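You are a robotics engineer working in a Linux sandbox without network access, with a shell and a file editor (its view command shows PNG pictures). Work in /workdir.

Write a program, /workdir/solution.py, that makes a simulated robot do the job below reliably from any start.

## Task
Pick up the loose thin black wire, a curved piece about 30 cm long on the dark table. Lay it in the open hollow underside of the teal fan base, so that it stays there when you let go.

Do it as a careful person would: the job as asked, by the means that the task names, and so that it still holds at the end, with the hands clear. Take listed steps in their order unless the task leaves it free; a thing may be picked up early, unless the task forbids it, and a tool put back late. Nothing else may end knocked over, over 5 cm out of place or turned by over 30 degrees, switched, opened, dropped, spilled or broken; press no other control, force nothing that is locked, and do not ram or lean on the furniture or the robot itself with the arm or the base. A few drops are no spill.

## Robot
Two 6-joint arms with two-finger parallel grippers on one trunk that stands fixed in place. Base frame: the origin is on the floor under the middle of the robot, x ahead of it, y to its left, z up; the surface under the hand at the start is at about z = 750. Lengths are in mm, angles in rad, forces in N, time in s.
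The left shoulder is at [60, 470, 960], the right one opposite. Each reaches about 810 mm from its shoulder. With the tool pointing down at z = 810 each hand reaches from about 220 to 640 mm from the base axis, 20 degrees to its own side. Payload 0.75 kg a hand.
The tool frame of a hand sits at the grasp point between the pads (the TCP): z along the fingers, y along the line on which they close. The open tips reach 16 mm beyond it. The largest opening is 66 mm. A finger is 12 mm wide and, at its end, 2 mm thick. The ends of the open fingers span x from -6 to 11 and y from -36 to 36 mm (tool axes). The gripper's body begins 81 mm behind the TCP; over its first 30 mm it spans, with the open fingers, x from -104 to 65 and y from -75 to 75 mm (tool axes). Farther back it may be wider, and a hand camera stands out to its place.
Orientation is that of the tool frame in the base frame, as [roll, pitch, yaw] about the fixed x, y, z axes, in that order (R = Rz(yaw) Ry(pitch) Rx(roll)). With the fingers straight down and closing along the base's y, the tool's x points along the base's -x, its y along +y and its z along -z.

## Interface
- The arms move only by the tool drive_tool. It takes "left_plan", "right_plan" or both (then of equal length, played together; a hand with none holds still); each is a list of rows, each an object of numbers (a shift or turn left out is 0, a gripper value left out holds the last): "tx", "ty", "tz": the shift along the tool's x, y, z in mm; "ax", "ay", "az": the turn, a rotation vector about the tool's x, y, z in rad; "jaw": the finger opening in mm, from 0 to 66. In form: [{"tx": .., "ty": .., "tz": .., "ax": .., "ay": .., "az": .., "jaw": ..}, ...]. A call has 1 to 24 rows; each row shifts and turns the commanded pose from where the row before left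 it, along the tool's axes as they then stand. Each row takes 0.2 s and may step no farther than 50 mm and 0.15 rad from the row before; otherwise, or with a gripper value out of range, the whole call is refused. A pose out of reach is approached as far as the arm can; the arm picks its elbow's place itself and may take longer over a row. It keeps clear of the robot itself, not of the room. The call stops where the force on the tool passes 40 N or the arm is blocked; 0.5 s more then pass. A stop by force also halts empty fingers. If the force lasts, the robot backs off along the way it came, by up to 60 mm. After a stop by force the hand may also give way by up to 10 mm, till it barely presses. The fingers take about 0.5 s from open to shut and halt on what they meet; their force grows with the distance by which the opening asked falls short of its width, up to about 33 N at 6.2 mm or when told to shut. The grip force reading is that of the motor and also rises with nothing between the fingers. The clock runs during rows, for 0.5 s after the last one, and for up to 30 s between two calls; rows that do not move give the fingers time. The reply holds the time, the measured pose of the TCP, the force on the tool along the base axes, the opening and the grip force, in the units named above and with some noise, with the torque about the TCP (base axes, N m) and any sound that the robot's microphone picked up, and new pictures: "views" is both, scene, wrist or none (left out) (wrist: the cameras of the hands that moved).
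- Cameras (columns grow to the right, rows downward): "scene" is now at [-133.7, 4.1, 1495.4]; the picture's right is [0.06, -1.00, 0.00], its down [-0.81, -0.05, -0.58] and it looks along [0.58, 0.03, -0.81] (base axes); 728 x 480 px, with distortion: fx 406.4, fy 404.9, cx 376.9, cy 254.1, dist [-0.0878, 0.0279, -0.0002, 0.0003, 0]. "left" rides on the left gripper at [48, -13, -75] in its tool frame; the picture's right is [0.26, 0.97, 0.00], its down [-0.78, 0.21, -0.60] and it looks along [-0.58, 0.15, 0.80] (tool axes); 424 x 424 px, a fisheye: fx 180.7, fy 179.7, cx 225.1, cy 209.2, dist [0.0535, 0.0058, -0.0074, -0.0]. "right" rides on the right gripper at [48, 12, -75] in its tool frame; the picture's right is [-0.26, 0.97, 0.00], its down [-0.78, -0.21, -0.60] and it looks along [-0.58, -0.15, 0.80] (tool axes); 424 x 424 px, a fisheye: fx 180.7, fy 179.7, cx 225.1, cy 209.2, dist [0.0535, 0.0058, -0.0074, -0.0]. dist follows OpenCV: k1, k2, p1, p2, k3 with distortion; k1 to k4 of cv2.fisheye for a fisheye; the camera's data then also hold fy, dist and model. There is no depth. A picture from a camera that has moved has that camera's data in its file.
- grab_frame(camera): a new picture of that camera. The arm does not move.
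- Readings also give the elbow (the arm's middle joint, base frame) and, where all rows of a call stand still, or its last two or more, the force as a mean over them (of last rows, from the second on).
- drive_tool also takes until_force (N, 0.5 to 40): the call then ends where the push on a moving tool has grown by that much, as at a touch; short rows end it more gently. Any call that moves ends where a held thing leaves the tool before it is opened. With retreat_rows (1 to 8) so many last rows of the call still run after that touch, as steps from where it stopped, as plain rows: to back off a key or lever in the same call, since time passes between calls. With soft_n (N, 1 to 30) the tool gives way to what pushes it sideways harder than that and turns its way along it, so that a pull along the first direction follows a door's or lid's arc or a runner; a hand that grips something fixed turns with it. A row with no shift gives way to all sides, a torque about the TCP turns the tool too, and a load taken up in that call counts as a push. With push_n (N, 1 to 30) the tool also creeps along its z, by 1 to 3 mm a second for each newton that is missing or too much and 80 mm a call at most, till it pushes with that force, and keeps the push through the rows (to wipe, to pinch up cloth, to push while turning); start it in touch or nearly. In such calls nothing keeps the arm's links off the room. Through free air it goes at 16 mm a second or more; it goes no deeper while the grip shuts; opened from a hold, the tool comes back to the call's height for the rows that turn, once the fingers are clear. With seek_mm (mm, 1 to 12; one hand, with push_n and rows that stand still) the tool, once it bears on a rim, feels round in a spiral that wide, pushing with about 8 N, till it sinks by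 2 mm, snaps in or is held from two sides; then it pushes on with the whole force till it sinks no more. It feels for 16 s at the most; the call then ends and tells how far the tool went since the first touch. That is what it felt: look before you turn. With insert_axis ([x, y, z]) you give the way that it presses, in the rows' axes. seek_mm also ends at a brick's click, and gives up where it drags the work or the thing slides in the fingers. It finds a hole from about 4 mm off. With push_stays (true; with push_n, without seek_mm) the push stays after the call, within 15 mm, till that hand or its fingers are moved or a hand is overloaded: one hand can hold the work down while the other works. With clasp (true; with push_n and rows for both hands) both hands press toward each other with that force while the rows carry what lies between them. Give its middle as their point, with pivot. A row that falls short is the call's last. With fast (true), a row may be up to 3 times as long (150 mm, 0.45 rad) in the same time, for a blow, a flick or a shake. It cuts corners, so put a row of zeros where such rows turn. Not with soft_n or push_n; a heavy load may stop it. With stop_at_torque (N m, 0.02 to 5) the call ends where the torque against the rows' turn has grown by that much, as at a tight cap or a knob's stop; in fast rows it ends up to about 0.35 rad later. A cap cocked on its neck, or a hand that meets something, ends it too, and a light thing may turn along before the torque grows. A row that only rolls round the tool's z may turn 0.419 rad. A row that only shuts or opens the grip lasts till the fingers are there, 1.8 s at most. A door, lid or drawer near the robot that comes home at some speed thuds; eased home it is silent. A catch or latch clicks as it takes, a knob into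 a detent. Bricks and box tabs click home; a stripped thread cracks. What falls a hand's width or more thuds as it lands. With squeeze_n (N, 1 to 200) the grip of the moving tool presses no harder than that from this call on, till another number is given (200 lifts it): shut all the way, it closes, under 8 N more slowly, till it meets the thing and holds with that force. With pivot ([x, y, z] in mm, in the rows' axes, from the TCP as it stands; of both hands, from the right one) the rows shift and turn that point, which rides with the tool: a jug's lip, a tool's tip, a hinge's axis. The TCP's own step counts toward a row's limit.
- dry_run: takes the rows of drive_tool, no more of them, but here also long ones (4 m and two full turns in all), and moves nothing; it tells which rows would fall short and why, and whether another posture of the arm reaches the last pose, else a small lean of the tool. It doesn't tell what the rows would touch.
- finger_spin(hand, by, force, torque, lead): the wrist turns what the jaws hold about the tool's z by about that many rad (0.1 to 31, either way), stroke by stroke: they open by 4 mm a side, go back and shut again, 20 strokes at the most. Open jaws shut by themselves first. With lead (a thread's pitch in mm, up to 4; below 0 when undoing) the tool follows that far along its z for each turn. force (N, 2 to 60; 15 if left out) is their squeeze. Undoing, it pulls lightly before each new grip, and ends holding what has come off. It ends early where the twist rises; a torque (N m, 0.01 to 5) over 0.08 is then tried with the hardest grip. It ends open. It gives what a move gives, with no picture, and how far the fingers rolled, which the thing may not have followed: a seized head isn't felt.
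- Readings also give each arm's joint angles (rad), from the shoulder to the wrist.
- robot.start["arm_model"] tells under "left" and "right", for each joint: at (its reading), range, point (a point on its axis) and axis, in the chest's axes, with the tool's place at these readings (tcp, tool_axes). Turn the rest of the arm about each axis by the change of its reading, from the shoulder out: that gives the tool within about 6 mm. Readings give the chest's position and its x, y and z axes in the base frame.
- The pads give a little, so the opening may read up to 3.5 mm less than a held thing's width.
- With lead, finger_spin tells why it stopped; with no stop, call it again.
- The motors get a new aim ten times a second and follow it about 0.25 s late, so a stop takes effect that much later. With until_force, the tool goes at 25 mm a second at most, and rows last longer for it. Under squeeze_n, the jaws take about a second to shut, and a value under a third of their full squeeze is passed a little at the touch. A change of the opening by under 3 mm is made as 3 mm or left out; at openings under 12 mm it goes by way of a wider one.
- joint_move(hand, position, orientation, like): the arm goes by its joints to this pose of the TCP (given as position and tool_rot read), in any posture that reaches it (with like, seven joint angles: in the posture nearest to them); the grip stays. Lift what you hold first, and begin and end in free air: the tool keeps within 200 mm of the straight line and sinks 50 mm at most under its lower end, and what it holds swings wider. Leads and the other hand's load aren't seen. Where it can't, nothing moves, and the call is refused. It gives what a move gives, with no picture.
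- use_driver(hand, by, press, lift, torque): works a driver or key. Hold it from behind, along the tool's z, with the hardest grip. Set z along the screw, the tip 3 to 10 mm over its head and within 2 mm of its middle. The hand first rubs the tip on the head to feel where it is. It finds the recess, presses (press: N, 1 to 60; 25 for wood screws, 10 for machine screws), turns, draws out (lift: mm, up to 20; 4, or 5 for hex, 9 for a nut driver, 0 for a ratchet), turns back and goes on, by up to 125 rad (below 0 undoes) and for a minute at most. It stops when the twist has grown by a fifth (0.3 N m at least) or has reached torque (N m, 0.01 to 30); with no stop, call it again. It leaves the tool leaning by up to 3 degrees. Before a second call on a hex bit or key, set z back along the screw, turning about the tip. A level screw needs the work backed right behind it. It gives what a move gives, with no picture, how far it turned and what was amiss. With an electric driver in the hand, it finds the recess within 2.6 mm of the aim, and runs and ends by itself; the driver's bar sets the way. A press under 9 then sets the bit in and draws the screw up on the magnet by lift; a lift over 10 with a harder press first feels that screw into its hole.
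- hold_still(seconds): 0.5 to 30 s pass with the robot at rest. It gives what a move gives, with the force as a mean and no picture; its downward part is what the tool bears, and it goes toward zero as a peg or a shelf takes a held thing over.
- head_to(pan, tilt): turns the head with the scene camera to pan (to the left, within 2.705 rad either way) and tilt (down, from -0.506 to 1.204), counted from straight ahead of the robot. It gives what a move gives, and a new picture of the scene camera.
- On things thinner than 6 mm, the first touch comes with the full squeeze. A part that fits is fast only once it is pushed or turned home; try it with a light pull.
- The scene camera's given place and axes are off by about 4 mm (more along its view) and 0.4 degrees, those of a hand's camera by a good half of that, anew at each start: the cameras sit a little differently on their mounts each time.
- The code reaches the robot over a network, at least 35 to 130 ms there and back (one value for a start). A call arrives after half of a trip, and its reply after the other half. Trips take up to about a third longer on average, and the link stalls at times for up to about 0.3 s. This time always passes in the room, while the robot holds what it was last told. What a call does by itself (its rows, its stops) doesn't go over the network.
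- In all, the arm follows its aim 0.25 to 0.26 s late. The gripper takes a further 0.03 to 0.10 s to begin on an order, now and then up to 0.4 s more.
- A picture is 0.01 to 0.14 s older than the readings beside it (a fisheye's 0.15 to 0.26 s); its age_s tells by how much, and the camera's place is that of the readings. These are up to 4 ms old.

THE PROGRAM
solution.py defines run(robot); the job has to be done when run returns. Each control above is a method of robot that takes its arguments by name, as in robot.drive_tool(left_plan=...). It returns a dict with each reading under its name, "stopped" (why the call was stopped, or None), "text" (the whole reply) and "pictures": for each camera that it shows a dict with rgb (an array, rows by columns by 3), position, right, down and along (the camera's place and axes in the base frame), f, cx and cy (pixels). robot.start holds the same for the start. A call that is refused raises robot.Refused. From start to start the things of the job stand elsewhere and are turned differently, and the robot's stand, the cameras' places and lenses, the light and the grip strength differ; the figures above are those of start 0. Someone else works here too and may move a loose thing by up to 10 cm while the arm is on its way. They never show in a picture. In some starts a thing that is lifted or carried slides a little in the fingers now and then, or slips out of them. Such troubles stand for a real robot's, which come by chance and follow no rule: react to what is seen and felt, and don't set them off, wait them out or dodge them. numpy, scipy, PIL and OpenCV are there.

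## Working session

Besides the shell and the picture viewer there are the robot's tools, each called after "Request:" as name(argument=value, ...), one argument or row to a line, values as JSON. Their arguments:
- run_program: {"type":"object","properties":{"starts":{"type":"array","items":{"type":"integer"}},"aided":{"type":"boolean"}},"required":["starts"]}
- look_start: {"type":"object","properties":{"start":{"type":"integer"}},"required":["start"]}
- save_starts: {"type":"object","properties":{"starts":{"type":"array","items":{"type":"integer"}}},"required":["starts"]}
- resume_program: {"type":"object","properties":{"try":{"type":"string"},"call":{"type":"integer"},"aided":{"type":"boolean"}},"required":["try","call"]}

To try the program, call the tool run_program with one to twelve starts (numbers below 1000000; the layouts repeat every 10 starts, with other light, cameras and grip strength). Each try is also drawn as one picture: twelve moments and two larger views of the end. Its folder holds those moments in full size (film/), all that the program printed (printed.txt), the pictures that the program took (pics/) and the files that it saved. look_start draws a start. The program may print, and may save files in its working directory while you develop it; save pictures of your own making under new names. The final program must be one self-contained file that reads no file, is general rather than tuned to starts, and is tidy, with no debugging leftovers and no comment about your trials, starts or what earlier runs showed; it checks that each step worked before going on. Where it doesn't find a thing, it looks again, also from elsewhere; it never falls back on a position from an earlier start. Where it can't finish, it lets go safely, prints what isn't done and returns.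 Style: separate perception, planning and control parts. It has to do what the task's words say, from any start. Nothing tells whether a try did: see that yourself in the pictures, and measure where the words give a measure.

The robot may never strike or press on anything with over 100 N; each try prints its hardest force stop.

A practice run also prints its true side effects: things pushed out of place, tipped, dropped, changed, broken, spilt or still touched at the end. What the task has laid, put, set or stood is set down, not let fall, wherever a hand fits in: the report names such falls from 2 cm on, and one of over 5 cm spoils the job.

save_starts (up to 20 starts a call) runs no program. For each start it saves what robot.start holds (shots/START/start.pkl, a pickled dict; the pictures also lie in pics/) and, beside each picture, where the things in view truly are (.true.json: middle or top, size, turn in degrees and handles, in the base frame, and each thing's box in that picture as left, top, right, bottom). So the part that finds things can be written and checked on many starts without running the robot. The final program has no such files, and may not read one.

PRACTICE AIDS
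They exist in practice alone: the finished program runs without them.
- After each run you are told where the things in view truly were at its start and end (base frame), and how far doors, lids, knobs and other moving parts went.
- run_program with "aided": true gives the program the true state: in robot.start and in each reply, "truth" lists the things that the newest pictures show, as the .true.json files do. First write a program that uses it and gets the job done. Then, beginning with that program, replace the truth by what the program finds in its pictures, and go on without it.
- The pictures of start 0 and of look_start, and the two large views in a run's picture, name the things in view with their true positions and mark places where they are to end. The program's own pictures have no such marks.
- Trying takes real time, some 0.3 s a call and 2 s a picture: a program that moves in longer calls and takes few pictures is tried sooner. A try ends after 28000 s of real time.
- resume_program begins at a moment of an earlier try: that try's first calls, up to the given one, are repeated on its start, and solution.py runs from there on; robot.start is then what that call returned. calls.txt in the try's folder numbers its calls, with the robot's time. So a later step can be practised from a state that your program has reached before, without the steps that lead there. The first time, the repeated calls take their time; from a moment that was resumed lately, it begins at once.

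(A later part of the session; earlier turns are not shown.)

Request:
run_program(
  starts=[1,2,4,5,6,7,8,9],
  aided=true,
)

```text
start 1: the program ran to its end; ended at 82 s after 59 calls; force stops 0; side effects: none; picture: runs/010_start1/film.png
truly, at the start (base frame, mm): black wire middle [300.0, 183.0, 751.0]; fan base middle [535.0, 103.0, 785.0], turned 172.0 degrees; speed switch middle [449.0, 119.0, 789.0], turned 172.0 degrees; pliers middle [371.0, 592.0, 758.0], turned 0.0 degrees; insulating tape middle [540.0, 560.0, 759.0], turned -90.0 degrees
truly, at the end (base frame, mm): black wire middle [477.0, 126.0, 804.0]; fan base middle [535.0, 103.0, 785.0], turned 172.0 degrees; pliers middle [371.0, 592.0, 758.0], turned 0.0 degrees; insulating tape middle [540.0, 560.0, 759.0], turned -90.0 degrees; yellow screwdriver middle [624.0, -468.0, 758.0], turned -51.0 degrees; paint brush middle [610.0, 655.0, 757.0], turned 7.0 degrees; capacitor middle [669.0, -492.0, 761.0], turned -14.0 degrees
truly, parts that move: medium key slides from 0 (shut) to 6 (open) mm: -0 at the start, -0 to -0 on the way, -0 at the end; high key slides from 0 (shut) to 6 (open) mm: -0 at the start, -0 to -0 on the way, -0 at the end
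79.28, 116.52, 973.36, -0.17, 0.04, -1.12] F=[-0.8, -0.1, -3.8] w=0.0 g=20.0  
  t=51.7 l n=3 [480.28, 114.98, 967.18, -0.18, 0.05, -1.12] F=[11.9, -10.9, 6.4] w=0.0 g=20.0  
  t=52.7 l n=2 [478.95, 115.51, 964.46, -0.17, 0.05, -1.12] F=[5.2, -5.5, 7.2] w=0.0 g=20.3  
  t=53.7 l n=2 [479.03, 117.99, 957.93, -0.17, 0.04, -1.12] F=[0.0, 0.0, 4.8] w=0.0 g=20.3  
  t=55.1 l n=4 [479.5, 119.52, 934.07, -0.14, 0.01, -1.12] F=[-2.9, 4.1, 2.6] w=0.0 g=20.0  
  t=56.6 l n=4 [477.11, 117.48, 914.84, -0.13, 0.0, -1.12] F=[3.2, -2.4, 7.0] w=0.0 g=19.6  
  t=58.4 l n=6 [470.31, 117.54, 883.03, -0.13, -0.02, -1.13] F=[4.4, -2.8, 7.0] w=0.0 g=20.1  
  t=60.2 l n=6 [457.48, 119.81, 852.13, -0.12, -0.03, -1.13] F=[3.9, -4.1, 5.5] w=0.0 g=19.9  
  t=61.9 l n=5 [448.25, 120.44, 824.04, -0.12, -0.05, -1.14] F=[-2.8, 3.3, 3.0] w=0.0 g=20.4  
TRUE look 11 left [482.0, 125.0, 811.0] local [56, -14, 61] [[16, -46, 85], [77, -33, 59], [95, 3, 3], [23, 16, 74]] 86.0 base [535.0, 103.0, 785.0] 172.0
  t=64.0 l n=4 [448.24, 120.67, 823.64, -0.12, -0.05, -1.14] F=[-0.8, 1.3, -0.4] w=16.1 g=0.1  
TRUE look 12 left [477.0, 126.0, 804.0] local [61, -15, 54] [[21, -51, 81], [75, -38, 52], [96, 3, 1], [30, 15, 70]] 82.0 base [535.0, 103.0, 785.0] 172.0
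  t=65.8 l n=4 [451.48, 123.45, 836.01, -0.1, -0.06, -1.13] F=[1.5, -2.6, -4.2] w=16.1 g=0.1  
  t=67.1 l n=3 [456.92, 119.87, 846.81, -0.11, -0.04, -1.13] F=[-1.0, 0.8, -7.5] w=16.1 g=0.0  
  t=68.7 l n=5 [467.59, 118.17, 882.14, -0.13, -0.02, -1.13] F=[-1.6, 1.2, -8.4] w=16.1 g=0.0  
  t=70.3 l n=5 [477.55, 115.35, 916.55, -0.14, 0.0, -1.12] F=[-4.6, 4.2, -8.3] w=16.1 g=0.0  
  t=71.5 l n=3 [478.04, 118.04, 933.46, -0.14, 0.01, -1.12] F=[2.2, -2.8, -6.2] w=16.1 g=0.0  
  t=72.8 l n=3 [479.62, 116.75, 954.91, -0.16, 0.03, -1.12] F=[-1.4, 0.7, -8.2] w=16.1 g=0.1  
  t=74.0 l n=3 [481.43, 116.87, 979.3, -0.18, 0.06, -1.12] F=[-1.8, 1.5, -9.2] w=16.1 g=0.1  
  t=76.2 l n=4 [481.23, 116.97, 980.3, -0.18, 0.06, -1.12] F=[-12.7, 11.8, -7.2] w=66.0 g=0.0  
TRUE look 13 left [477.0, 126.0, 804.0] local [61, -15, 54] [[21, -51, 81], [75, -38, 52], [96, 3, 1], [30, 15, 70]] 82.0 base [535.0, 103.0, 785.0] 172.0
  t=78.0 l n=5 [483.04, 108.75, 1100.11, -0.32, 0.22, -1.11] F=[-2.9, 0.3, -8.9] w=66.0 g=0.0  
  t=82.0 l n=17 [361.4, 494.17, 1059.92, -0.02, 0.04, 0.0] F=[14.1, 0.8, 4.2] w=66.0 g=0.0  
TRUE look 14 scene [477.0, 126.0, 804.0] local [61, -15, 54] [[21, -51, 81], [75, -38, 52], [96, 3, 1], [30, 15, 70]] 82.0 base [535.0, 103.0, 785.0] 172.0

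start 2: the program ran to its end; ended at 71 s after 56 calls; force stops 0; side effects: none; picture: runs/010_start2/film.png
truly, at the start (base frame, mm): black wire middle [300.0, 233.0, 751.0]; fan base middle [474.0, 188.0, 785.0], turned -176.0 degrees; speed switch middle [387.0, 186.0, 789.0], turned -176.0 degrees; yellow screwdriver middle [624.0, -418.0, 758.0], turned -51.0 degrees; capacitor middle [669.0, -442.0, 761.0], turned -14.0 degrees; pliers middle [371.0, 642.0, 758.0], turned 0.0 degrees
truly, at the end (base frame, mm): black wire middle [403.0, 196.0, 801.0]; fan base middle [474.0, 188.0, 785.0], turned -176.0 degrees; pliers middle [371.0, 642.0, 758.0], turned 0.0 degrees; yellow screwdriver middle [624.0, -418.0, 758.0], turned -51.0 degrees; insulating tape middle [540.0, 610.0, 759.0], turned -90.0 degrees; capacitor middle [669.0, -442.0, 761.0], turned -14.0 degrees; speed switch middle [387.0, 186.0, 789.0], turned -176.0 degrees
FSET (array([ 8.7, -0.2, -6.2]), array([ 1.1,  2.5, -0.5]))
  t=42.8 l n=2 [417.1, 180.36, 982.99, -0.11, 0.01, -0.96] F=[16.7, -14.0, 3.9] w=0.0 g=26.5  
  t=44.1 l n=4 [415.87, 179.17, 966.01, -0.12, 0.01, -0.96] F=[12.4, -10.3, 4.3] w=0.0 g=26.3  
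  t=45.7 l n=5 [415.78, 179.69, 947.65, -0.14, 0.01, -0.96] F=[3.9, -2.7, 6.4] w=0.0 g=26.4  
  t=46.6 l n=2 [414.76, 180.55, 936.71, -0.12, -0.0, -0.96] F=[-5.3, 5.0, 0.1] w=0.0 g=26.5  
  t=48.0 l n=4 [415.19, 178.81, 918.81, -0.12, 0.01, -0.97] F=[2.4, -2.7, 5.2] w=0.0 g=26.1  
  t=49.8 l n=6 [404.74, 178.27, 886.43, -0.13, -0.0, -0.97] F=[3.1, -2.1, 6.9] w=0.0 g=26.1  
  t=51.5 l n=6 [395.52, 178.49, 855.97, -0.15, -0.01, -0.97] F=[2.9, -1.2, 7.4] w=0.0 g=26.2  
  t=53.3 l n=6 [385.21, 177.72, 826.82, -0.16, -0.01, -0.99] F=[2.2, -2.6, 6.4] w=0.0 g=26.1  
TRUE look 11 left [404.0, 204.0, 802.0] local [69, -21, 52] [[24, -38, 76], [62, -65, 51], [106, 1, 8], [76, 23, 38]] 78.0 base [474.0, 188.0, 785.0] -176.0
  t=54.9 l n=4 [384.34, 178.42, 825.42, -0.17, -0.02, -0.98] F=[-0.9, 0.5, 5.0] w=15.9 g=0.0  
TRUE look 12 left [403.0, 200.0, 802.0] local [70, -17, 52] [[27, -38, 73], [62, -65, 51], [108, -1, 10], [74, 27, 44]] 79.0 base [474.0, 188.0, 785.0] -176.0
  t=56.5 l n=5 [388.24, 182.52, 837.63, -0.12, -0.03, -0.99] F=[-3.1, 2.4, -8.1] w=15.9 g=0.1  
  t=57.7 l n=3 [394.03, 178.36, 853.56, -0.14, -0.02, -0.98] F=[2.2, -2.2, -7.2] w=15.9 g=0.1  
  t=59.2 l n=5 [404.13, 178.63, 886.34, -0.13, -0.0, -0.97] F=[-1.0, -0.2, -9.2] w=15.9 g=0.1  
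  t=60.6 l n=4 [413.93, 180.54, 915.22, -0.12, -0.0, -0.96] F=[-1.1, 0.6, -9.2] w=15.9 g=0.1  
  t=61.8 l n=3 [415.05, 179.47, 937.51, -0.12, 0.01, -0.96] F=[0.7, -1.0, -9.3] w=15.9 g=0.0  
  t=62.9 l n=3 [416.52, 179.87, 960.29, -0.11, 0.0, -0.96] F=[-1.0, -0.2, -10.4] w=15.9 g=0.2  
  t=64.1 l n=3 [417.72, 180.26, 981.18, -0.1, 0.0, -0.96] F=[0.4, 0.4, -8.5] w=15.9 g=0.1  
  t=65.8 l n=4 [417.79, 180.22, 983.39, -0.11, 0.01, -0.96] F=[7.3, -7.3, -3.0] w=65.9 g=0.1  
TRUE look 13 left [403.0, 196.0, 801.0] local [70, -13, 51] [[29, -35, 71], [64, -66, 49], [111, -4, 11], [74, 32, 53]] 80.0 base [474.0, 188.0, 785.0] -176.0
  t=67.6 l n=5 [423.55, 183.49, 1116.55, -0.08, 0.02, -0.96] F=[-20.0, 14.7, -17.1] w=65.9 g=0.0  
  t=70.8 l n=13 [362.36, 490.9, 1052.9, 0.02, 0.01, -0.01] F=[14.5, 0.2, 7.8] w=65.9 g=0.1  
TRUE look 14 scene [403.0, 196.0, 801.0] local [70, -13, 51] [[29, -35, 71], [64, -66, 49], [111, -4, 11], [74, 32, 53]] 80.0 base [474.0, 188.0, 785.0] -176.0

start 4: the program ran to its end; ended at 81 s after 58 calls; force stops 0; side effects: none; picture: runs/010_start4/film.png
truly, at the start (base frame, mm): black wire middle [250.0, 233.0, 751.0]; fan base middle [544.0, 145.0, 785.0], turned -11.0 degrees; pliers middle [321.0, 642.0, 758.0], turned 0.0 degrees; insulating tape middle [490.0, 610.0, 759.0], turned -90.0 degrees; front cover middle [628.0, -94.0, 765.0], turned -74.0 degrees
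truly, at the end (base frame, mm): black wire middle [250.0, 233.0, 751.0]; fan base middle [544.0, 145.0, 785.0], turned -11.0 degrees; pliers middle [321.0, 642.0, 758.0], turned 0.0 degrees; insulating tape middle [490.0, 610.0, 759.0], turned -90.0 degrees; yellow screwdriver middle [574.0, -418.0, 758.0], turned -51.0 degrees; capacitor middle [619.0, -442.0, 761.0], turned -14.0 degrees; paint brush middle [560.0, 705.0, 757.0], turned 7.0 degrees
truly, parts that move: off key slides from 0 (shut) to 6 (open) mm: -0 at the start, -0 to -0 on the way, -0 at the end; low key slides from 0 (shut) to 6 (open) mm: -0 at the start, -0 to -0 on the way, -0 at the end; medium key slides from 0 (shut) to 6 (open) mm: -0 at the start, -0 to -0 on the way, -0 at the end; high key slides from 0 (shut) to 6 (open) mm: -0 at the start, -0 to -0 on the way, -0 at the end; crank wheel turns from 0 (shut) to 360 (open) degrees: 0 at the start, 0 to 0 on the way, 0 at the end
 [-325, -53, 1], [-245, -54, 1]] 2.0 base [544.0, 145.0, 785.0] -11.0
OFFSET (array([-7.8,  3. , -9.4]), array([ 0.7,  2.4, -0.3]))
  t=51.7 l n=3 [586.48, 133.5, 979.11, -0.28, 0.45, -0.19] F=[-17.5, 9.7, -3.7] w=0.0 g=25.5  
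  t=53.0 l n=3 [596.42, 130.67, 964.61, -0.28, 0.45, -0.22] F=[-27.0, 13.6, -6.3] w=0.0 g=25.9  
  t=54.4 l n=4 [602.81, 130.01, 944.74, -0.23, 0.46, -0.27] F=[-28.4, 13.0, -6.3] w=0.0 g=25.3  
  t=55.9 l n=4 [607.42, 133.16, 924.88, -0.19, 0.45, -0.29] F=[-30.2, 14.4, -5.1] w=0.0 g=25.6  
  t=57.7 l n=6 [624.76, 125.56, 901.14, -0.26, 0.44, -0.32] F=[-8.7, 5.1, 2.8] w=0.0 g=25.7  
  t=59.6 l n=6 [637.54, 118.4, 869.39, -0.32, 0.42, -0.34] F=[6.1, -2.5, 5.4] w=0.0 g=25.9  
  t=61.4 l n=6 [648.03, 113.01, 839.06, -0.38, 0.39, -0.37] F=[-19.0, 10.8, 1.7] w=0.0 g=25.9  
TRUE look 10 left [250.0, 233.0, 751.0] local [-305, 30, 1] [[-268, 178, 1], [-268, 178, 1], [-325, -53, 1], [-245, -54, 1]] 2.0 base [544.0, 145.0, 785.0] -11.0
  t=63.1 l n=4 [649.87, 111.96, 838.14, -0.39, 0.4, -0.36] F=[9.8, -3.7, 4.8] w=16.0 g=0.0  
TRUE look 11 left [250.0, 233.0, 751.0] local [-305, 30, 1] [[-268, 178, 1], [-268, 178, 1], [-325, -53, 1], [-245, -54, 1]] 2.0 base [544.0, 145.0, 785.0] -11.0
  t=64.9 l n=5 [629.46, 119.06, 835.97, -0.28, 0.39, -0.35] F=[-1.5, 0.5, -9.6] w=16.0 g=0.0  
  t=66.5 l n=5 [638.06, 117.49, 875.49, -0.33, 0.43, -0.34] F=[33.0, -17.8, -1.4] w=16.0 g=0.1  
  t=67.9 l n=4 [623.05, 124.93, 897.53, -0.26, 0.44, -0.32] F=[23.2, -12.8, -3.0] w=16.0 g=0.0  
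  t=69.3 l n=4 [605.69, 132.35, 918.6, -0.17, 0.45, -0.3] F=[-1.1, -0.1, -8.4] w=16.0 g=0.1  
  t=70.7 l n=4 [605.77, 133.79, 951.35, -0.24, 0.47, -0.25] F=[31.9, -14.1, 3.6] w=16.0 g=0.0  
  t=72.0 l n=3 [594.92, 131.62, 965.68, -0.26, 0.46, -0.23] F=[29.9, -13.7, 4.6] w=16.0 g=0.1  
  t=73.2 l n=3 [589.06, 130.79, 985.19, -0.31, 0.46, -0.19] F=[28.3, -13.7, 5.5] w=16.0 g=0.1  
  t=75.0 l n=4 [588.54, 130.78, 984.29, -0.31, 0.46, -0.19] F=[26.8, -13.7, 4.8] w=66.0 g=0.0  
TRUE look 12 left [250.0, 233.0, 751.0] local [-305, 30, 1] [[-268, 178, 1], [-268, 178, 1], [-325, -53, 1], [-245, -54, 1]] 2.0 base [544.0, 145.0, 785.0] -11.0
  t=76.9 l n=5 [581.62, 134.74, 1095.73, -0.43, 0.49, -0.21] F=[0.5, 0.3, -9.0] w=66.0 g=0.1  
  t=80.9 l n=17 [362.43, 491.76, 1067.12, -0.03, 0.03, -0.0] F=[15.2, 0.9, 4.5] w=66.0 g=0.0  
TRUE look 13 scene [250.0, 233.0, 751.0] local [-305, 30, 1] [[-268, 178, 1], [-268, 178, 1], [-325, -53, 1], [-245, -54, 1]] 2.0 base [544.0, 145.0, 785.0] -11.0

start 5: the program ran to its end; ended at 78 s after 53 calls; force stops 0; side effects: none; picture: runs/010_start5/film.png
truly, at the start (base frame, mm): black wire middle [250.0, 233.0, 751.0]; fan base middle [481.0, 188.0, 785.0], turned 166.0 degrees; yellow screwdriver middle [574.0, -418.0, 758.0], turned -51.0 degrees; speed switch middle [397.0, 212.0, 789.0], turned 166.0 degrees; capacitor middle [619.0, -442.0, 761.0], turned -14.0 degrees; insulating tape middle [490.0, 610.0, 759.0], turned -90.0 degrees; pliers middle [321.0, 642.0, 758.0], turned 0.0 degrees; capacitor lead middle [678.0, -436.0, 755.0]; guard nut middle [703.0, -525.0, 757.0], turned -90.0 degrees; white motor lead middle [700.0, -334.0, 762.0]; yellow motor lead middle [698.0, -333.0, 758.0];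 bottom plate middle [721.0, -642.0, 798.0], turned -83.0 degrees; rear guard middle [704.0, -687.0, 815.0], turned -90.0 degrees
truly, at the end (base frame, mm): black wire middle [402.0, 201.0, 786.0]; fan base middle [481.0, 188.0, 785.0], turned 166.0 degrees; yellow screwdriver middle [574.0, -418.0, 758.0], turned -51.0 degrees; pliers middle [321.0, 642.0, 758.0], turned 0.0 degrees; capacitor middle [619.0, -442.0, 761.0], turned -14.0 degrees; insulating tape middle [490.0, 610.0, 759.0], turned -90.0 degrees; speed switch middle [397.0, 212.0, 789.0], turned 166.0 degrees; guard nut middle [703.0, -525.0, 757.0], turned -90.0 degrees; paint brush middle [560.0, 705.0, 757.0], turned 7.0 degrees; bottom plate middle [721.0, -642.0, 798.0], turned -83.0 degrees; rear guard middle [704.0, -687.0, 815.0], turned -90.0 degrees; swing knob middle [616.0, -185.0, 758.0], turned -95.0 degrees
81.0, 188.0, 785.0] 166.0
OFFSET (array([ 6.1, -0.9, -5. ]), array([-1.7,  2.4,  0.6]))
  t=47.9 l n=2 [428.39, 197.88, 980.41, -0.16, 0.01, -0.58] F=[15.7, -12.2, 5.2] w=0.0 g=26.0  
  t=49.4 l n=4 [427.25, 198.76, 964.34, -0.17, 0.01, -0.59] F=[12.0, -9.7, 4.9] w=0.0 g=26.0  
  t=51.0 l n=5 [429.07, 199.25, 945.42, -0.2, 0.02, -0.59] F=[4.2, -3.1, 7.9] w=0.0 g=26.0  
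  t=52.1 l n=2 [427.98, 199.27, 936.38, -0.19, 0.01, -0.58] F=[3.6, -1.8, 6.3] w=0.0 g=26.3  
  t=53.5 l n=4 [426.04, 199.06, 916.09, -0.19, 0.01, -0.58] F=[3.2, -2.1, 6.9] w=0.0 g=26.6  
  t=55.3 l n=6 [417.38, 202.41, 884.19, -0.22, 0.02, -0.58] F=[4.6, -2.9, 5.5] w=0.0 g=26.5  
  t=57.1 l n=6 [409.06, 202.73, 855.5, -0.25, 0.03, -0.58] F=[4.1, -1.8, 7.7] w=0.0 g=26.5  
  t=59.0 l n=6 [397.92, 206.84, 825.54, -0.28, 0.04, -0.58] F=[3.3, -2.9, 6.3] w=0.0 g=26.3  
TRUE look 11 left [395.0, 198.0, 791.0] local [86, 11, 41] [[74, -57, 37], [74, -57, 37], [98, 44, 47], [70, 43, 46]] 75.0 base [481.0, 188.0, 785.0] 166.0
  t=60.8 l n=4 [396.74, 207.64, 823.54, -0.28, 0.04, -0.58] F=[4.0, -2.5, 4.3] w=15.9 g=0.1  
TRUE look 12 left [402.0, 201.0, 786.0] local [80, 6, 36] [[58, 31, 46], [71, -57, 36], [111, 3, 7], [85, 43, 43]] 56.0 base [481.0, 188.0, 785.0] 166.0
  t=62.6 l n=5 [402.87, 205.95, 843.53, -0.23, 0.01, -0.59] F=[-7.6, 5.2, -6.7] w=15.9 g=0.0  
  t=63.6 l n=2 [405.46, 205.98, 848.23, -0.23, 0.02, -0.58] F=[-1.5, 0.0, -7.6] w=15.9 g=0.0  
  t=65.2 l n=5 [417.61, 200.69, 883.82, -0.23, 0.03, -0.58] F=[-2.8, 1.8, -9.9] w=15.9 g=0.0  
  t=66.9 l n=5 [426.49, 199.67, 916.62, -0.2, 0.01, -0.58] F=[-2.7, 1.9, -9.1] w=15.9 g=0.1  
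  t=68.1 l n=3 [427.97, 198.2, 935.26, -0.18, 0.01, -0.58] F=[-2.0, 1.7, -8.6] w=15.9 g=0.1  
  t=69.3 l n=3 [428.33, 200.51, 957.42, -0.17, 0.01, -0.58] F=[-2.4, 0.8, -9.9] w=15.9 g=0.2  
  t=70.6 l n=3 [430.52, 197.79, 981.6, -0.16, 0.01, -0.58] F=[-2.9, 2.0, -9.9] w=15.9 g=0.0  
  t=72.4 l n=4 [430.86, 197.89, 983.11, -0.16, 0.01, -0.58] F=[3.1, -2.3, -4.7] w=65.5 g=0.1  
TRUE look 13 left [402.0, 201.0, 786.0] local [80, 6, 36] [[58, 31, 46], [71, -57, 36], [111, 3, 7], [85, 43, 43]] 56.0 base [481.0, 188.0, 785.0] 166.0
  t=74.2 l n=5 [432.89, 200.58, 1112.32, -0.11, 0.05, -0.57] F=[-18.0, 12.1, -15.3] w=65.5 g=0.0  
  t=77.4 l n=13 [364.07, 492.8, 1058.3, 0.01, 0.01, -0.01] F=[14.8, 0.6, 8.6] w=65.5 g=0.1  
TRUE look 14 scene [402.0, 201.0, 786.0] local [80, 6, 36] [[58, 31, 46], [71, -57, 36], [111, 3, 7], [85, 43, 43]] 56.0 base [481.0, 188.0, 785.0] 166.0

start 6: the program ran to its end; ended at 76 s after 52 calls; force stops 0; side effects: none; picture: runs/010_start6/film.png
truly, at the start (base frame, mm): black wire middle [250.0, 183.0, 751.0]; fan base middle [476.0, 138.0, 785.0], turned -7.0 degrees; speed switch middle [562.0, 124.0, 789.0], turned -7.0 degrees; pliers middle [321.0, 592.0, 758.0], turned 0.0 degrees; insulating tape middle [490.0, 560.0, 759.0], turned -90.0 degrees
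truly, at the end (base frame, mm): black wire middle [524.0, 116.0, 794.0]; fan base middle [476.0, 138.0, 785.0], turned -7.0 degrees; pliers middle [321.0, 592.0, 758.0], turned 0.0 degrees; insulating tape middle [490.0, 560.0, 759.0], turned -90.0 degrees; yellow screwdriver middle [574.0, -468.0, 758.0], turned -51.0 degrees; capacitor middle [619.0, -492.0, 761.0], turned -14.0 degrees; paint brush middle [560.0, 655.0, 757.0], turned 7.0 degrees
truly, parts that move: off key slides from 0 (shut) to 6 (open) mm: -0 at the start, -0 to -0 on the way, -0 at the end; low key slides from 0 (shut) to 6 (open) mm: -0 at the start, -0 to -0 on the way, -0 at the end; medium key slides from 0 (shut) to 6 (open) mm: -0 at the start, -0 to -0 on the way, -0 at the end; high key slides from 0 (shut) to 6 (open) mm: -0 at the start, -0 to -0 on the way, -0 at the end
 40, 64], [85, 40, 64], [22, 15, 103], [31, 7, 183]] 234.0 base [476.0, 138.0, 785.0] -7.0
OFFSET (array([ 0.6, 10.8,  3.7]), array([-2.5,  1. ,  0.7]))
  t=48.8 l n=3 [529.21, 130.65, 966.09, -0.08, 0.28, -0.34] F=[-23.6, 15.8, -7.1] w=0.0 g=26.5  
  t=49.9 l n=3 [530.96, 127.63, 949.4, -0.04, 0.27, -0.32] F=[-26.1, 14.7, -7.2] w=0.0 g=26.4  
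  t=51.3 l n=4 [535.35, 129.37, 928.04, 0.02, 0.26, -0.3] F=[-27.2, 15.5, -6.3] w=0.0 g=26.1  
  t=52.6 l n=4 [538.31, 127.67, 904.87, 0.06, 0.26, -0.28] F=[-29.2, 16.5, -5.5] w=0.0 g=25.4  
  t=54.2 l n=5 [545.76, 130.97, 879.48, 0.04, 0.22, -0.28] F=[-13.7, 8.6, 2.4] w=0.0 g=25.8  
  t=55.9 l n=6 [553.35, 127.76, 849.6, -0.01, 0.16, -0.29] F=[-10.2, 6.4, 3.0] w=0.0 g=26.4  
  t=57.7 l n=6 [560.38, 128.81, 818.81, -0.04, 0.11, -0.28] F=[-15.4, 10.5, 3.2] w=0.0 g=26.1  
TRUE look 11 left [527.0, 118.0, 796.0] local [53, -14, 46] [[83, -38, 25], [70, 44, 38], [-34, -18, 17], [66, -53, 42]] 72.0 base [476.0, 138.0, 785.0] -7.0
  t=59.3 l n=4 [559.96, 127.99, 817.31, -0.04, 0.11, -0.28] F=[-24.0, 14.7, 0.7] w=16.0 g=0.2  
TRUE look 12 left [528.0, 119.0, 794.0] local [54, -13, 44] [[84, -30, 23], [70, 44, 38], [-18, -26, 1], [70, -53, 41]] 73.0 base [476.0, 138.0, 785.0] -7.0
  t=60.9 l n=5 [548.58, 127.51, 823.15, 0.02, 0.14, -0.28] F=[31.2, -20.1, -3.4] w=16.0 g=0.0  
  t=62.3 l n=4 [552.11, 130.35, 846.91, 0.01, 0.16, -0.28] F=[26.2, -16.4, -1.9] w=16.0 g=0.1  
  t=63.6 l n=4 [546.5, 128.22, 878.27, 0.03, 0.21, -0.28] F=[22.5, -12.7, -2.0] w=16.0 g=0.0  
  t=65.0 l n=4 [537.13, 129.09, 904.67, 0.07, 0.26, -0.28] F=[12.3, -7.1, -5.6] w=16.0 g=0.1  
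  t=66.2 l n=3 [536.58, 131.21, 930.89, 0.01, 0.27, -0.3] F=[31.4, -17.4, 4.9] w=16.0 g=0.1  
  t=67.3 l n=3 [532.1, 129.74, 950.12, -0.04, 0.28, -0.32] F=[29.6, -17.5, 5.0] w=16.0 g=0.1  
  t=68.5 l n=3 [528.52, 128.3, 970.58, -0.09, 0.28, -0.34] F=[21.5, -12.4, 2.6] w=16.0 g=0.1  
  t=70.2 l n=4 [528.27, 128.76, 971.27, -0.09, 0.28, -0.34] F=[26.9, -16.9, 5.3] w=65.9 g=0.0  
TRUE look 13 left [524.0, 116.0, 794.0] local [50, -16, 44] [[84, -33, 24], [70, 45, 38], [-26, -29, 1], [69, -53, 40]] 72.0 base [476.0, 138.0, 785.0] -7.0
  t=72.1 l n=6 [527.74, 140.27, 1096.61, -0.27, 0.4, -0.34] F=[-0.3, -1.5, -8.7] w=65.9 g=0.1  
  t=75.8 l n=16 [359.75, 494.95, 1064.52, -0.03, 0.04, -0.0] F=[14.2, 1.3, 5.3] w=65.9 g=0.2  
TRUE look 14 scene [524.0, 116.0, 794.0] local [50, -16, 44] [[84, -33, 24], [70, 45, 38], [-26, -29, 1], [69, -53, 40]] 72.0 base [476.0, 138.0, 785.0] -7.0

start 7: the program ran to its end; ended at 75 s after 52 calls; force stops 0; side effects: none; picture: runs/010_start7/film.png
truly, at the start (base frame, mm): black wire middle [250.0, 183.0, 751.0]; fan base middle [428.0, 46.0, 785.0], turned 83.0 degrees; speed switch middle [442.0, 132.0, 789.0], turned 83.0 degrees; front cover middle [628.0, -144.0, 765.0], turned -74.0 degrees; swing knob middle [616.0, -235.0, 758.0], turned -95.0 degrees
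truly, at the end (base frame, mm): black wire middle [421.0, 114.0, 797.0]; fan base middle [428.0, 46.0, 785.0], turned 83.0 degrees; pliers middle [321.0, 592.0, 758.0], turned 0.0 degrees; insulating tape middle [490.0, 560.0, 759.0], turned -90.0 degrees; yellow screwdriver middle [574.0, -468.0, 758.0], turned -51.0 degrees; capacitor middle [619.0, -492.0, 761.0], turned -14.0 degrees; paint brush middle [560.0, 655.0, 757.0], turned 7.0 degrees
truly, parts that move: off key slides from 0 (shut) to 6 (open) mm: -0 at the start, -0 to -0 on the way, -0 at the end
look 8 left [430.0, 94.0, 901.0] local [48, 4, 151] [[77, -27, 78], [77, -27, 78], [52, 21, 157], [31, -6, 157]] 228.0 base [428.0, 46.0, 785.0] 83.0
OFFSET (array([-3.2, -0.5, -0.9]), array([ 1.8, -3.8, -1.3]))
  t=47.2 l n=3 [429.99, 101.16, 970.59, 0.02, 0.15, -0.61] F=[-16.5, 15.1, -5.9] w=0.0 g=25.9  
  t=48.4 l n=3 [431.41, 99.83, 957.91, 0.02, 0.16, -0.61] F=[0.9, -1.4, 5.7] w=0.0 g=25.7  
  t=49.9 l n=5 [430.07, 102.54, 933.99, 0.04, 0.15, -0.6] F=[2.4, -3.2, 6.4] w=0.0 g=25.5  
  t=51.3 l n=4 [431.61, 104.69, 908.07, 0.06, 0.13, -0.6] F=[-10.9, 8.0, -0.4] w=0.0 g=26.5  
  t=52.9 l n=5 [431.87, 112.47, 882.9, 0.07, 0.14, -0.59] F=[2.7, -3.2, 4.5] w=0.0 g=25.9  
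  t=54.6 l n=6 [433.97, 122.92, 851.52, 0.08, 0.14, -0.59] F=[1.3, -1.5, 5.9] w=0.0 g=26.1  
  t=56.4 l n=6 [433.6, 132.21, 820.85, 0.09, 0.15, -0.58] F=[1.7, -2.3, 4.5] w=0.0 g=26.3  
TRUE look 9 left [422.0, 114.0, 806.0] local [67, 14, 56] [[92, -38, 57], [113, 28, 1], [55, 58, 56], [28, 8, 82]] 96.0 base [428.0, 46.0, 785.0] 83.0
  t=58.0 l n=4 [434.04, 132.83, 820.07, 0.1, 0.16, -0.58] F=[-1.8, 0.4, 3.8] w=16.0 g=0.1  
TRUE look 10 left [421.0, 114.0, 797.0] local [67, 15, 47] [[80, -39, 56], [113, 28, 1], [56, 48, 53], [32, 10, 69]] 69.0 base [428.0, 46.0, 785.0] 83.0
  t=59.7 l n=5 [430.92, 128.24, 833.93, 0.11, 0.13, -0.58] F=[-5.6, 5.4, -5.8] w=16.0 g=0.0  
  t=60.8 l n=3 [432.29, 124.67, 843.7, 0.09, 0.13, -0.58] F=[5.6, -3.9, -5.3] w=16.0 g=0.1  
  t=62.4 l n=5 [431.04, 112.61, 879.79, 0.07, 0.14, -0.59] F=[0.2, 1.0, -9.1] w=16.0 g=0.0  
  t=64.0 l n=5 [431.25, 104.02, 911.08, 0.06, 0.14, -0.6] F=[3.5, -2.4, -7.9] w=16.0 g=0.1  
  t=65.2 l n=3 [430.5, 102.69, 933.38, 0.04, 0.14, -0.6] F=[7.2, -4.1, -5.3] w=16.0 g=0.1  
  t=66.4 l n=3 [430.96, 100.92, 953.1, 0.03, 0.16, -0.61] F=[0.4, 0.4, -8.1] w=16.0 g=0.0  
  t=67.6 l n=3 [429.88, 101.61, 977.11, 0.01, 0.16, -0.61] F=[-0.5, 0.4, -7.9] w=16.0 g=0.0  
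  t=69.4 l n=4 [430.25, 101.06, 979.42, 0.01, 0.17, -0.61] F=[16.4, -13.1, 1.9] w=65.9 g=0.1  
TRUE look 11 left [421.0, 114.0, 797.0] local [67, 15, 47] [[80, -39, 56], [113, 28, 1], [56, 48, 53], [32, 10, 69]] 69.0 base [428.0, 46.0, 785.0] 83.0
  t=71.0 l n=5 [426.18, 100.57, 1098.1, -0.14, 0.2, -0.64] F=[0.9, 0.2, -7.5] w=65.9 g=0.2  
  t=75.0 l n=17 [362.6, 492.28, 1062.81, -0.02, 0.04, -0.01] F=[13.4, 1.1, 4.6] w=65.9 g=0.0  
TRUE look 12 scene [421.0, 114.0, 797.0] local [67, 15, 47] [[80, -39, 56], [113, 28, 1], [56, 48, 53], [32, 10, 69]] 69.0 base [428.0, 46.0, 785.0] 83.0

start 8: the program ran to its end; ended at 80 s after 56 calls; force stops 0; side effects: none; picture: runs/010_start8/film.png
truly, at the start (base frame, mm): black wire middle [250.0, 283.0, 751.0]; fan base middle [473.0, 180.0, 785.0], turned -89.0 degrees; yellow screwdriver middle [574.0, -368.0, 758.0], turned -51.0 degrees; capacitor middle [619.0, -392.0, 761.0], turned -14.0 degrees; guard nut middle [703.0, -475.0, 757.0], turned -90.0 degrees; rear guard middle [704.0, -637.0, 815.0], turned -90.0 degrees; bottom plate middle [721.0, -592.0, 798.0], turned -83.0 degrees; front guard middle [704.0, -637.0, 786.0], turned -90.0 degrees; white motor lead middle [700.0, -284.0, 762.0]
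truly, at the end (base frame, mm): black wire middle [469.0, 81.0, 783.0]; fan base middle [473.0, 180.0, 785.0], turned -89.0 degrees; yellow screwdriver middle [574.0, -368.0, 758.0], turned -51.0 degrees; capacitor middle [619.0, -392.0, 761.0], turned -14.0 degrees; pliers middle [321.0, 692.0, 758.0], turned 0.0 degrees; insulating tape middle [490.0, 660.0, 759.0], turned -90.0 degrees; guard nut middle [703.0, -475.0, 757.0], turned -90.0 degrees; rear guard middle [704.0, -637.0, 815.0], turned -90.0 degrees; bottom plate middle [721.0, -592.0, 798.0], turned -83.0 degrees; front guard middle [704.0, -637.0, 786.0], turned -90.0 degrees
truly, parts that move: high key slides from 0 (shut) to 6 (open) mm: -0 at the start, -0 to -0 on the way, -0 at the end; medium key slides from 0 (shut) to 6 (open) mm: -0 at the start, -0 to -0 on the way, -0 at the end; low key slides from 0 (shut) to 6 (open) mm: -0 at the start, -0 to -0 on the way, -0 at the end; off key slides from 0 (shut) to 6 (open) mm: -0 at the start, -0 to -0 on the way, -0 at the end; crank wheel turns from 0 (shut) to 360 (open) degrees: 0 at the start, 0 to 0 on the way, 0 at the end
 -0.86] F=[-1.9, 2.8, -9.4] w=0.0 g=25.9  
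  t=50.6 l n=3 [475.53, 126.52, 972.21, -0.16, 0.03, -0.86] F=[3.1, -3.2, 0.6] w=0.0 g=26.3  
  t=51.9 l n=3 [474.24, 126.17, 969.49, -0.15, 0.03, -0.86] F=[4.0, -3.7, 6.6] w=0.0 g=25.6  
  t=53.1 l n=3 [472.7, 126.33, 954.93, -0.13, 0.01, -0.87] F=[-7.0, 6.2, -0.8] w=0.0 g=26.5  
  t=54.5 l n=4 [475.31, 128.37, 934.31, -0.11, -0.02, -0.87] F=[-8.7, 10.1, -0.7] w=0.0 g=25.7  
  t=56.1 l n=4 [473.28, 124.14, 909.89, -0.09, -0.05, -0.88] F=[-19.4, 19.6, -4.9] w=0.0 g=26.0  
  t=57.7 l n=5 [473.36, 117.65, 885.58, -0.08, -0.06, -0.87] F=[-14.7, 12.7, -0.6] w=0.0 g=26.7  
  t=59.6 l n=6 [475.28, 106.07, 853.65, -0.06, -0.06, -0.87] F=[-18.8, 16.6, -0.2] w=0.0 g=26.1  
  t=61.4 l n=6 [475.99, 98.28, 823.25, -0.04, -0.07, -0.87] F=[-19.2, 18.4, 0.8] w=0.0 g=25.7  
TRUE look 11 left [468.0, 94.0, 796.0] local [86, -7, 46] [[104, 63, 42], [62, -50, 44], [72, -52, 34], [104, 63, 42]] 75.0 base [473.0, 180.0, 785.0] -89.0
  t=63.1 l n=4 [477.38, 95.85, 822.95, -0.05, -0.06, -0.87] F=[-15.7, 14.6, 0.4] w=16.0 g=0.0  
TRUE look 12 left [469.0, 81.0, 783.0] local [99, -6, 33] [[123, 52, 13], [78, -46, 42], [85, -47, 30], [123, 52, 13]] 55.0 base [473.0, 180.0, 785.0] -89.0
  t=64.9 l n=5 [472.67, 105.07, 835.35, -0.04, -0.07, -0.87] F=[20.6, -20.6, -3.2] w=16.0 g=0.2  
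  t=66.1 l n=3 [474.54, 107.71, 853.26, -0.06, -0.06, -0.87] F=[20.2, -20.3, -3.0] w=16.0 g=0.1  
  t=67.5 l n=4 [475.27, 114.62, 884.87, -0.08, -0.05, -0.87] F=[20.0, -19.8, -0.6] w=16.0 g=0.1  
  t=69.0 l n=4 [473.75, 124.86, 913.59, -0.1, -0.05, -0.87] F=[20.8, -18.5, 0.5] w=16.0 g=0.2  
  t=70.2 l n=3 [473.64, 127.62, 931.2, -0.11, -0.03, -0.88] F=[5.1, -5.1, -6.1] w=16.0 g=0.1  
  t=71.6 l n=4 [473.71, 127.4, 960.15, -0.14, 0.01, -0.87] F=[12.3, -12.3, -1.3] w=16.0 g=0.0  
  t=72.8 l n=3 [472.54, 129.36, 978.28, -0.15, 0.04, -0.86] F=[14.7, -12.7, 3.1] w=16.0 g=0.1  
  t=74.7 l n=4 [472.4, 128.81, 978.78, -0.14, 0.04, -0.86] F=[11.4, -11.8, 1.2] w=65.9 g=0.1  
TRUE look 13 left [469.0, 81.0, 783.0] local [99, -6, 33] [[123, 52, 13], [78, -46, 42], [85, -47, 30], [123, 52, 13]] 55.0 base [473.0, 180.0, 785.0] -89.0
  t=76.4 l n=5 [479.86, 133.71, 1097.67, -0.25, 0.18, -0.79] F=[-3.7, 2.8, -11.2] w=65.9 g=0.1  
  t=80.2 l n=16 [361.16, 494.4, 1060.52, -0.02, 0.04, -0.0] F=[14.6, 0.2, 4.5] w=65.9 g=0.1  
TRUE look 14 scene [469.0, 81.0, 783.0] local [99, -6, 33] [[123, 52, 13], [78, -46, 42], [85, -47, 30], [123, 52, 13]] 55.0 base [473.0, 180.0, 785.0] -89.0

start 9: the program ran to its end; ended at 72 s after 54 calls; force stops 0; side effects: none; picture: runs/010_start9/film.png
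truly, at the start (base frame, mm): black wire middle [250.0, 283.0, 751.0]; fan base middle [516.0, 193.0, 785.0], turned 3.0 degrees; yellow screwdriver middle [574.0, -368.0, 758.0], turned -51.0 degrees; capacitor middle [619.0, -392.0, 761.0], turned -14.0 degrees; capacitor lead middle [679.0, -404.0, 755.0]; capacitor lead middle [678.0, -386.0, 755.0]; guard nut middle [703.0, -475.0, 757.0], turned -90.0 degrees; rear guard middle [704.0, -637.0, 815.0], turned -90.0 degrees; bottom plate middle [721.0, -592.0, 798.0], turned -83.0 degrees; front guard middle [704.0, -637.0, 786.0], turned -90.0 degrees; white motor lead middle [700.0, -284.0, 762.0]
truly, at the end (base frame, mm): black wire middle [507.0, 212.0, 861.0]; fan base middle [516.0, 193.0, 785.0], turned 3.0 degrees; yellow screwdriver middle [574.0, -368.0, 758.0], turned -51.0 degrees; capacitor middle [619.0, -392.0, 761.0], turned -14.0 degrees; pliers middle [321.0, 692.0, 758.0], turned 0.0 degrees; insulating tape middle [490.0, 660.0, 759.0], turned -90.0 degrees; guard nut middle [703.0, -475.0, 757.0], turned -90.0 degrees; rear guard middle [704.0, -637.0, 815.0], turned -90.0 degrees; bottom plate middle [721.0, -592.0, 798.0], turned -83.0 degrees; front guard middle [704.0, -637.0, 786.0], turned -90.0 degrees; white motor lead middle [700.0, -284.0, 762.0]
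truly, parts that move: high key slides from 0 (shut) to 6 (open) mm: -0 at the start, -0 to -0 on the way, -0 at the end; off key slides from 0 (shut) to 6 (open) mm: -0 at the start, -0 to -0 on the way, -0 at the end; low key slides from 0 (shut) to 6 (open) mm: -0 at the start, -0 to -0 on the way, -0 at the end; medium key slides from 0 (shut) to 6 (open) mm: -0 at the start, -0 to -0 on the way, -0 at the end
6.08, -0.13, 0.21, -0.34] F=[11.3, -5.6, -0.7] w=0.0 g=21.5  
  t=44.1 l n=2 [561.79, 198.89, 974.55, -0.15, 0.22, -0.34] F=[18.8, -8.7, -0.2] w=0.0 g=21.5  
  t=45.4 l n=4 [562.88, 196.57, 978.46, -0.14, 0.22, -0.34] F=[-22.5, 10.5, -7.5] w=0.0 g=21.5  
  t=46.8 l n=4 [563.91, 197.0, 956.04, -0.11, 0.21, -0.34] F=[-21.0, 9.8, -5.4] w=0.0 g=21.4  
  t=48.1 l n=4 [566.37, 199.03, 932.51, -0.07, 0.19, -0.33] F=[-24.3, 11.6, -4.5] w=0.0 g=21.7  
  t=49.5 l n=4 [569.03, 198.91, 911.71, -0.01, 0.16, -0.34] F=[-25.3, 11.9, -4.1] w=0.0 g=21.3  
  t=51.0 l n=5 [577.97, 195.85, 885.85, -0.04, 0.17, -0.34] F=[2.1, -1.7, 6.0] w=0.0 g=21.3  
  t=52.8 l n=6 [583.47, 197.77, 851.92, -0.03, 0.17, -0.34] F=[-6.2, 1.7, 3.1] w=0.0 g=21.4  
  t=54.3 l n=5 [590.59, 199.6, 824.8, -0.05, 0.15, -0.33] F=[-8.7, 3.7, 4.3] w=0.0 g=21.0  
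TRUE look 11 left [510.0, 210.0, 867.0] local [-5, 17, 117] [[102, -5, 76], [-62, 29, 120], [-62, 29, 126], [102, -5, 76]] 179.0 base [516.0, 193.0, 785.0] 3.0
  t=56.0 l n=4 [591.44, 199.47, 823.21, -0.05, 0.15, -0.33] F=[4.4, -1.3, 4.6] w=16.0 g=0.1  
TRUE look 12 left [507.0, 212.0, 861.0] local [-8, 19, 111] [[67, 6, 39], [-49, 39, 121], [-49, 39, 127], [67, 6, 39]] 180.0 base [516.0, 193.0, 785.0] 3.0
  t=57.4 l n=4 [580.24, 202.62, 825.35, -0.0, 0.14, -0.33] F=[12.5, -5.8, -7.8] w=16.0 g=0.0  
  t=58.7 l n=4 [582.29, 198.58, 852.61, -0.03, 0.16, -0.34] F=[7.9, -2.8, -7.7] w=16.0 g=0.1  
  t=60.2 l n=4 [576.38, 199.27, 883.92, -0.03, 0.17, -0.33] F=[14.9, -6.0, -4.4] w=16.0 g=0.1  
  t=61.5 l n=4 [569.47, 198.68, 911.64, -0.02, 0.17, -0.34] F=[3.3, -1.2, -7.7] w=16.0 g=0.0  
  t=62.7 l n=3 [567.11, 196.9, 938.33, -0.06, 0.19, -0.34] F=[28.6, -12.8, 2.9] w=16.0 g=0.0  
  t=63.8 l n=3 [564.24, 198.06, 956.03, -0.11, 0.2, -0.34] F=[27.4, -12.0, 4.3] w=16.0 g=0.0  
  t=65.0 l n=3 [561.53, 199.21, 977.08, -0.15, 0.22, -0.33] F=[24.8, -11.6, 3.0] w=16.0 g=0.0  
  t=66.8 l n=4 [561.04, 198.95, 977.57, -0.15, 0.22, -0.33] F=[15.2, -6.1, 0.1] w=66.0 g=0.0  
TRUE look 13 left [507.0, 212.0, 861.0] local [-8, 19, 111] [[67, 6, 39], [-47, 41, 122], [-47, 40, 130], [67, 6, 39]] 180.0 base [516.0, 193.0, 785.0] 3.0
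  t=68.5 l n=5 [554.54, 196.69, 1097.36, -0.31, 0.32, -0.25] F=[1.8, -2.0, -7.1] w=66.0 g=0.1  
  t=72.0 l n=15 [362.37, 492.18, 1064.32, -0.02, 0.04, -0.0] F=[13.0, 0.1, 3.8] w=66.0 g=0.1  
TRUE look 14 scene [507.0, 212.0, 861.0] local [-8, 19, 111] [[67, 6, 39], [-47, 41, 122], [-47, 40, 130], [67, 6, 39]] 180.0 base [516.0, 193.0, 785.0] 3.0
```

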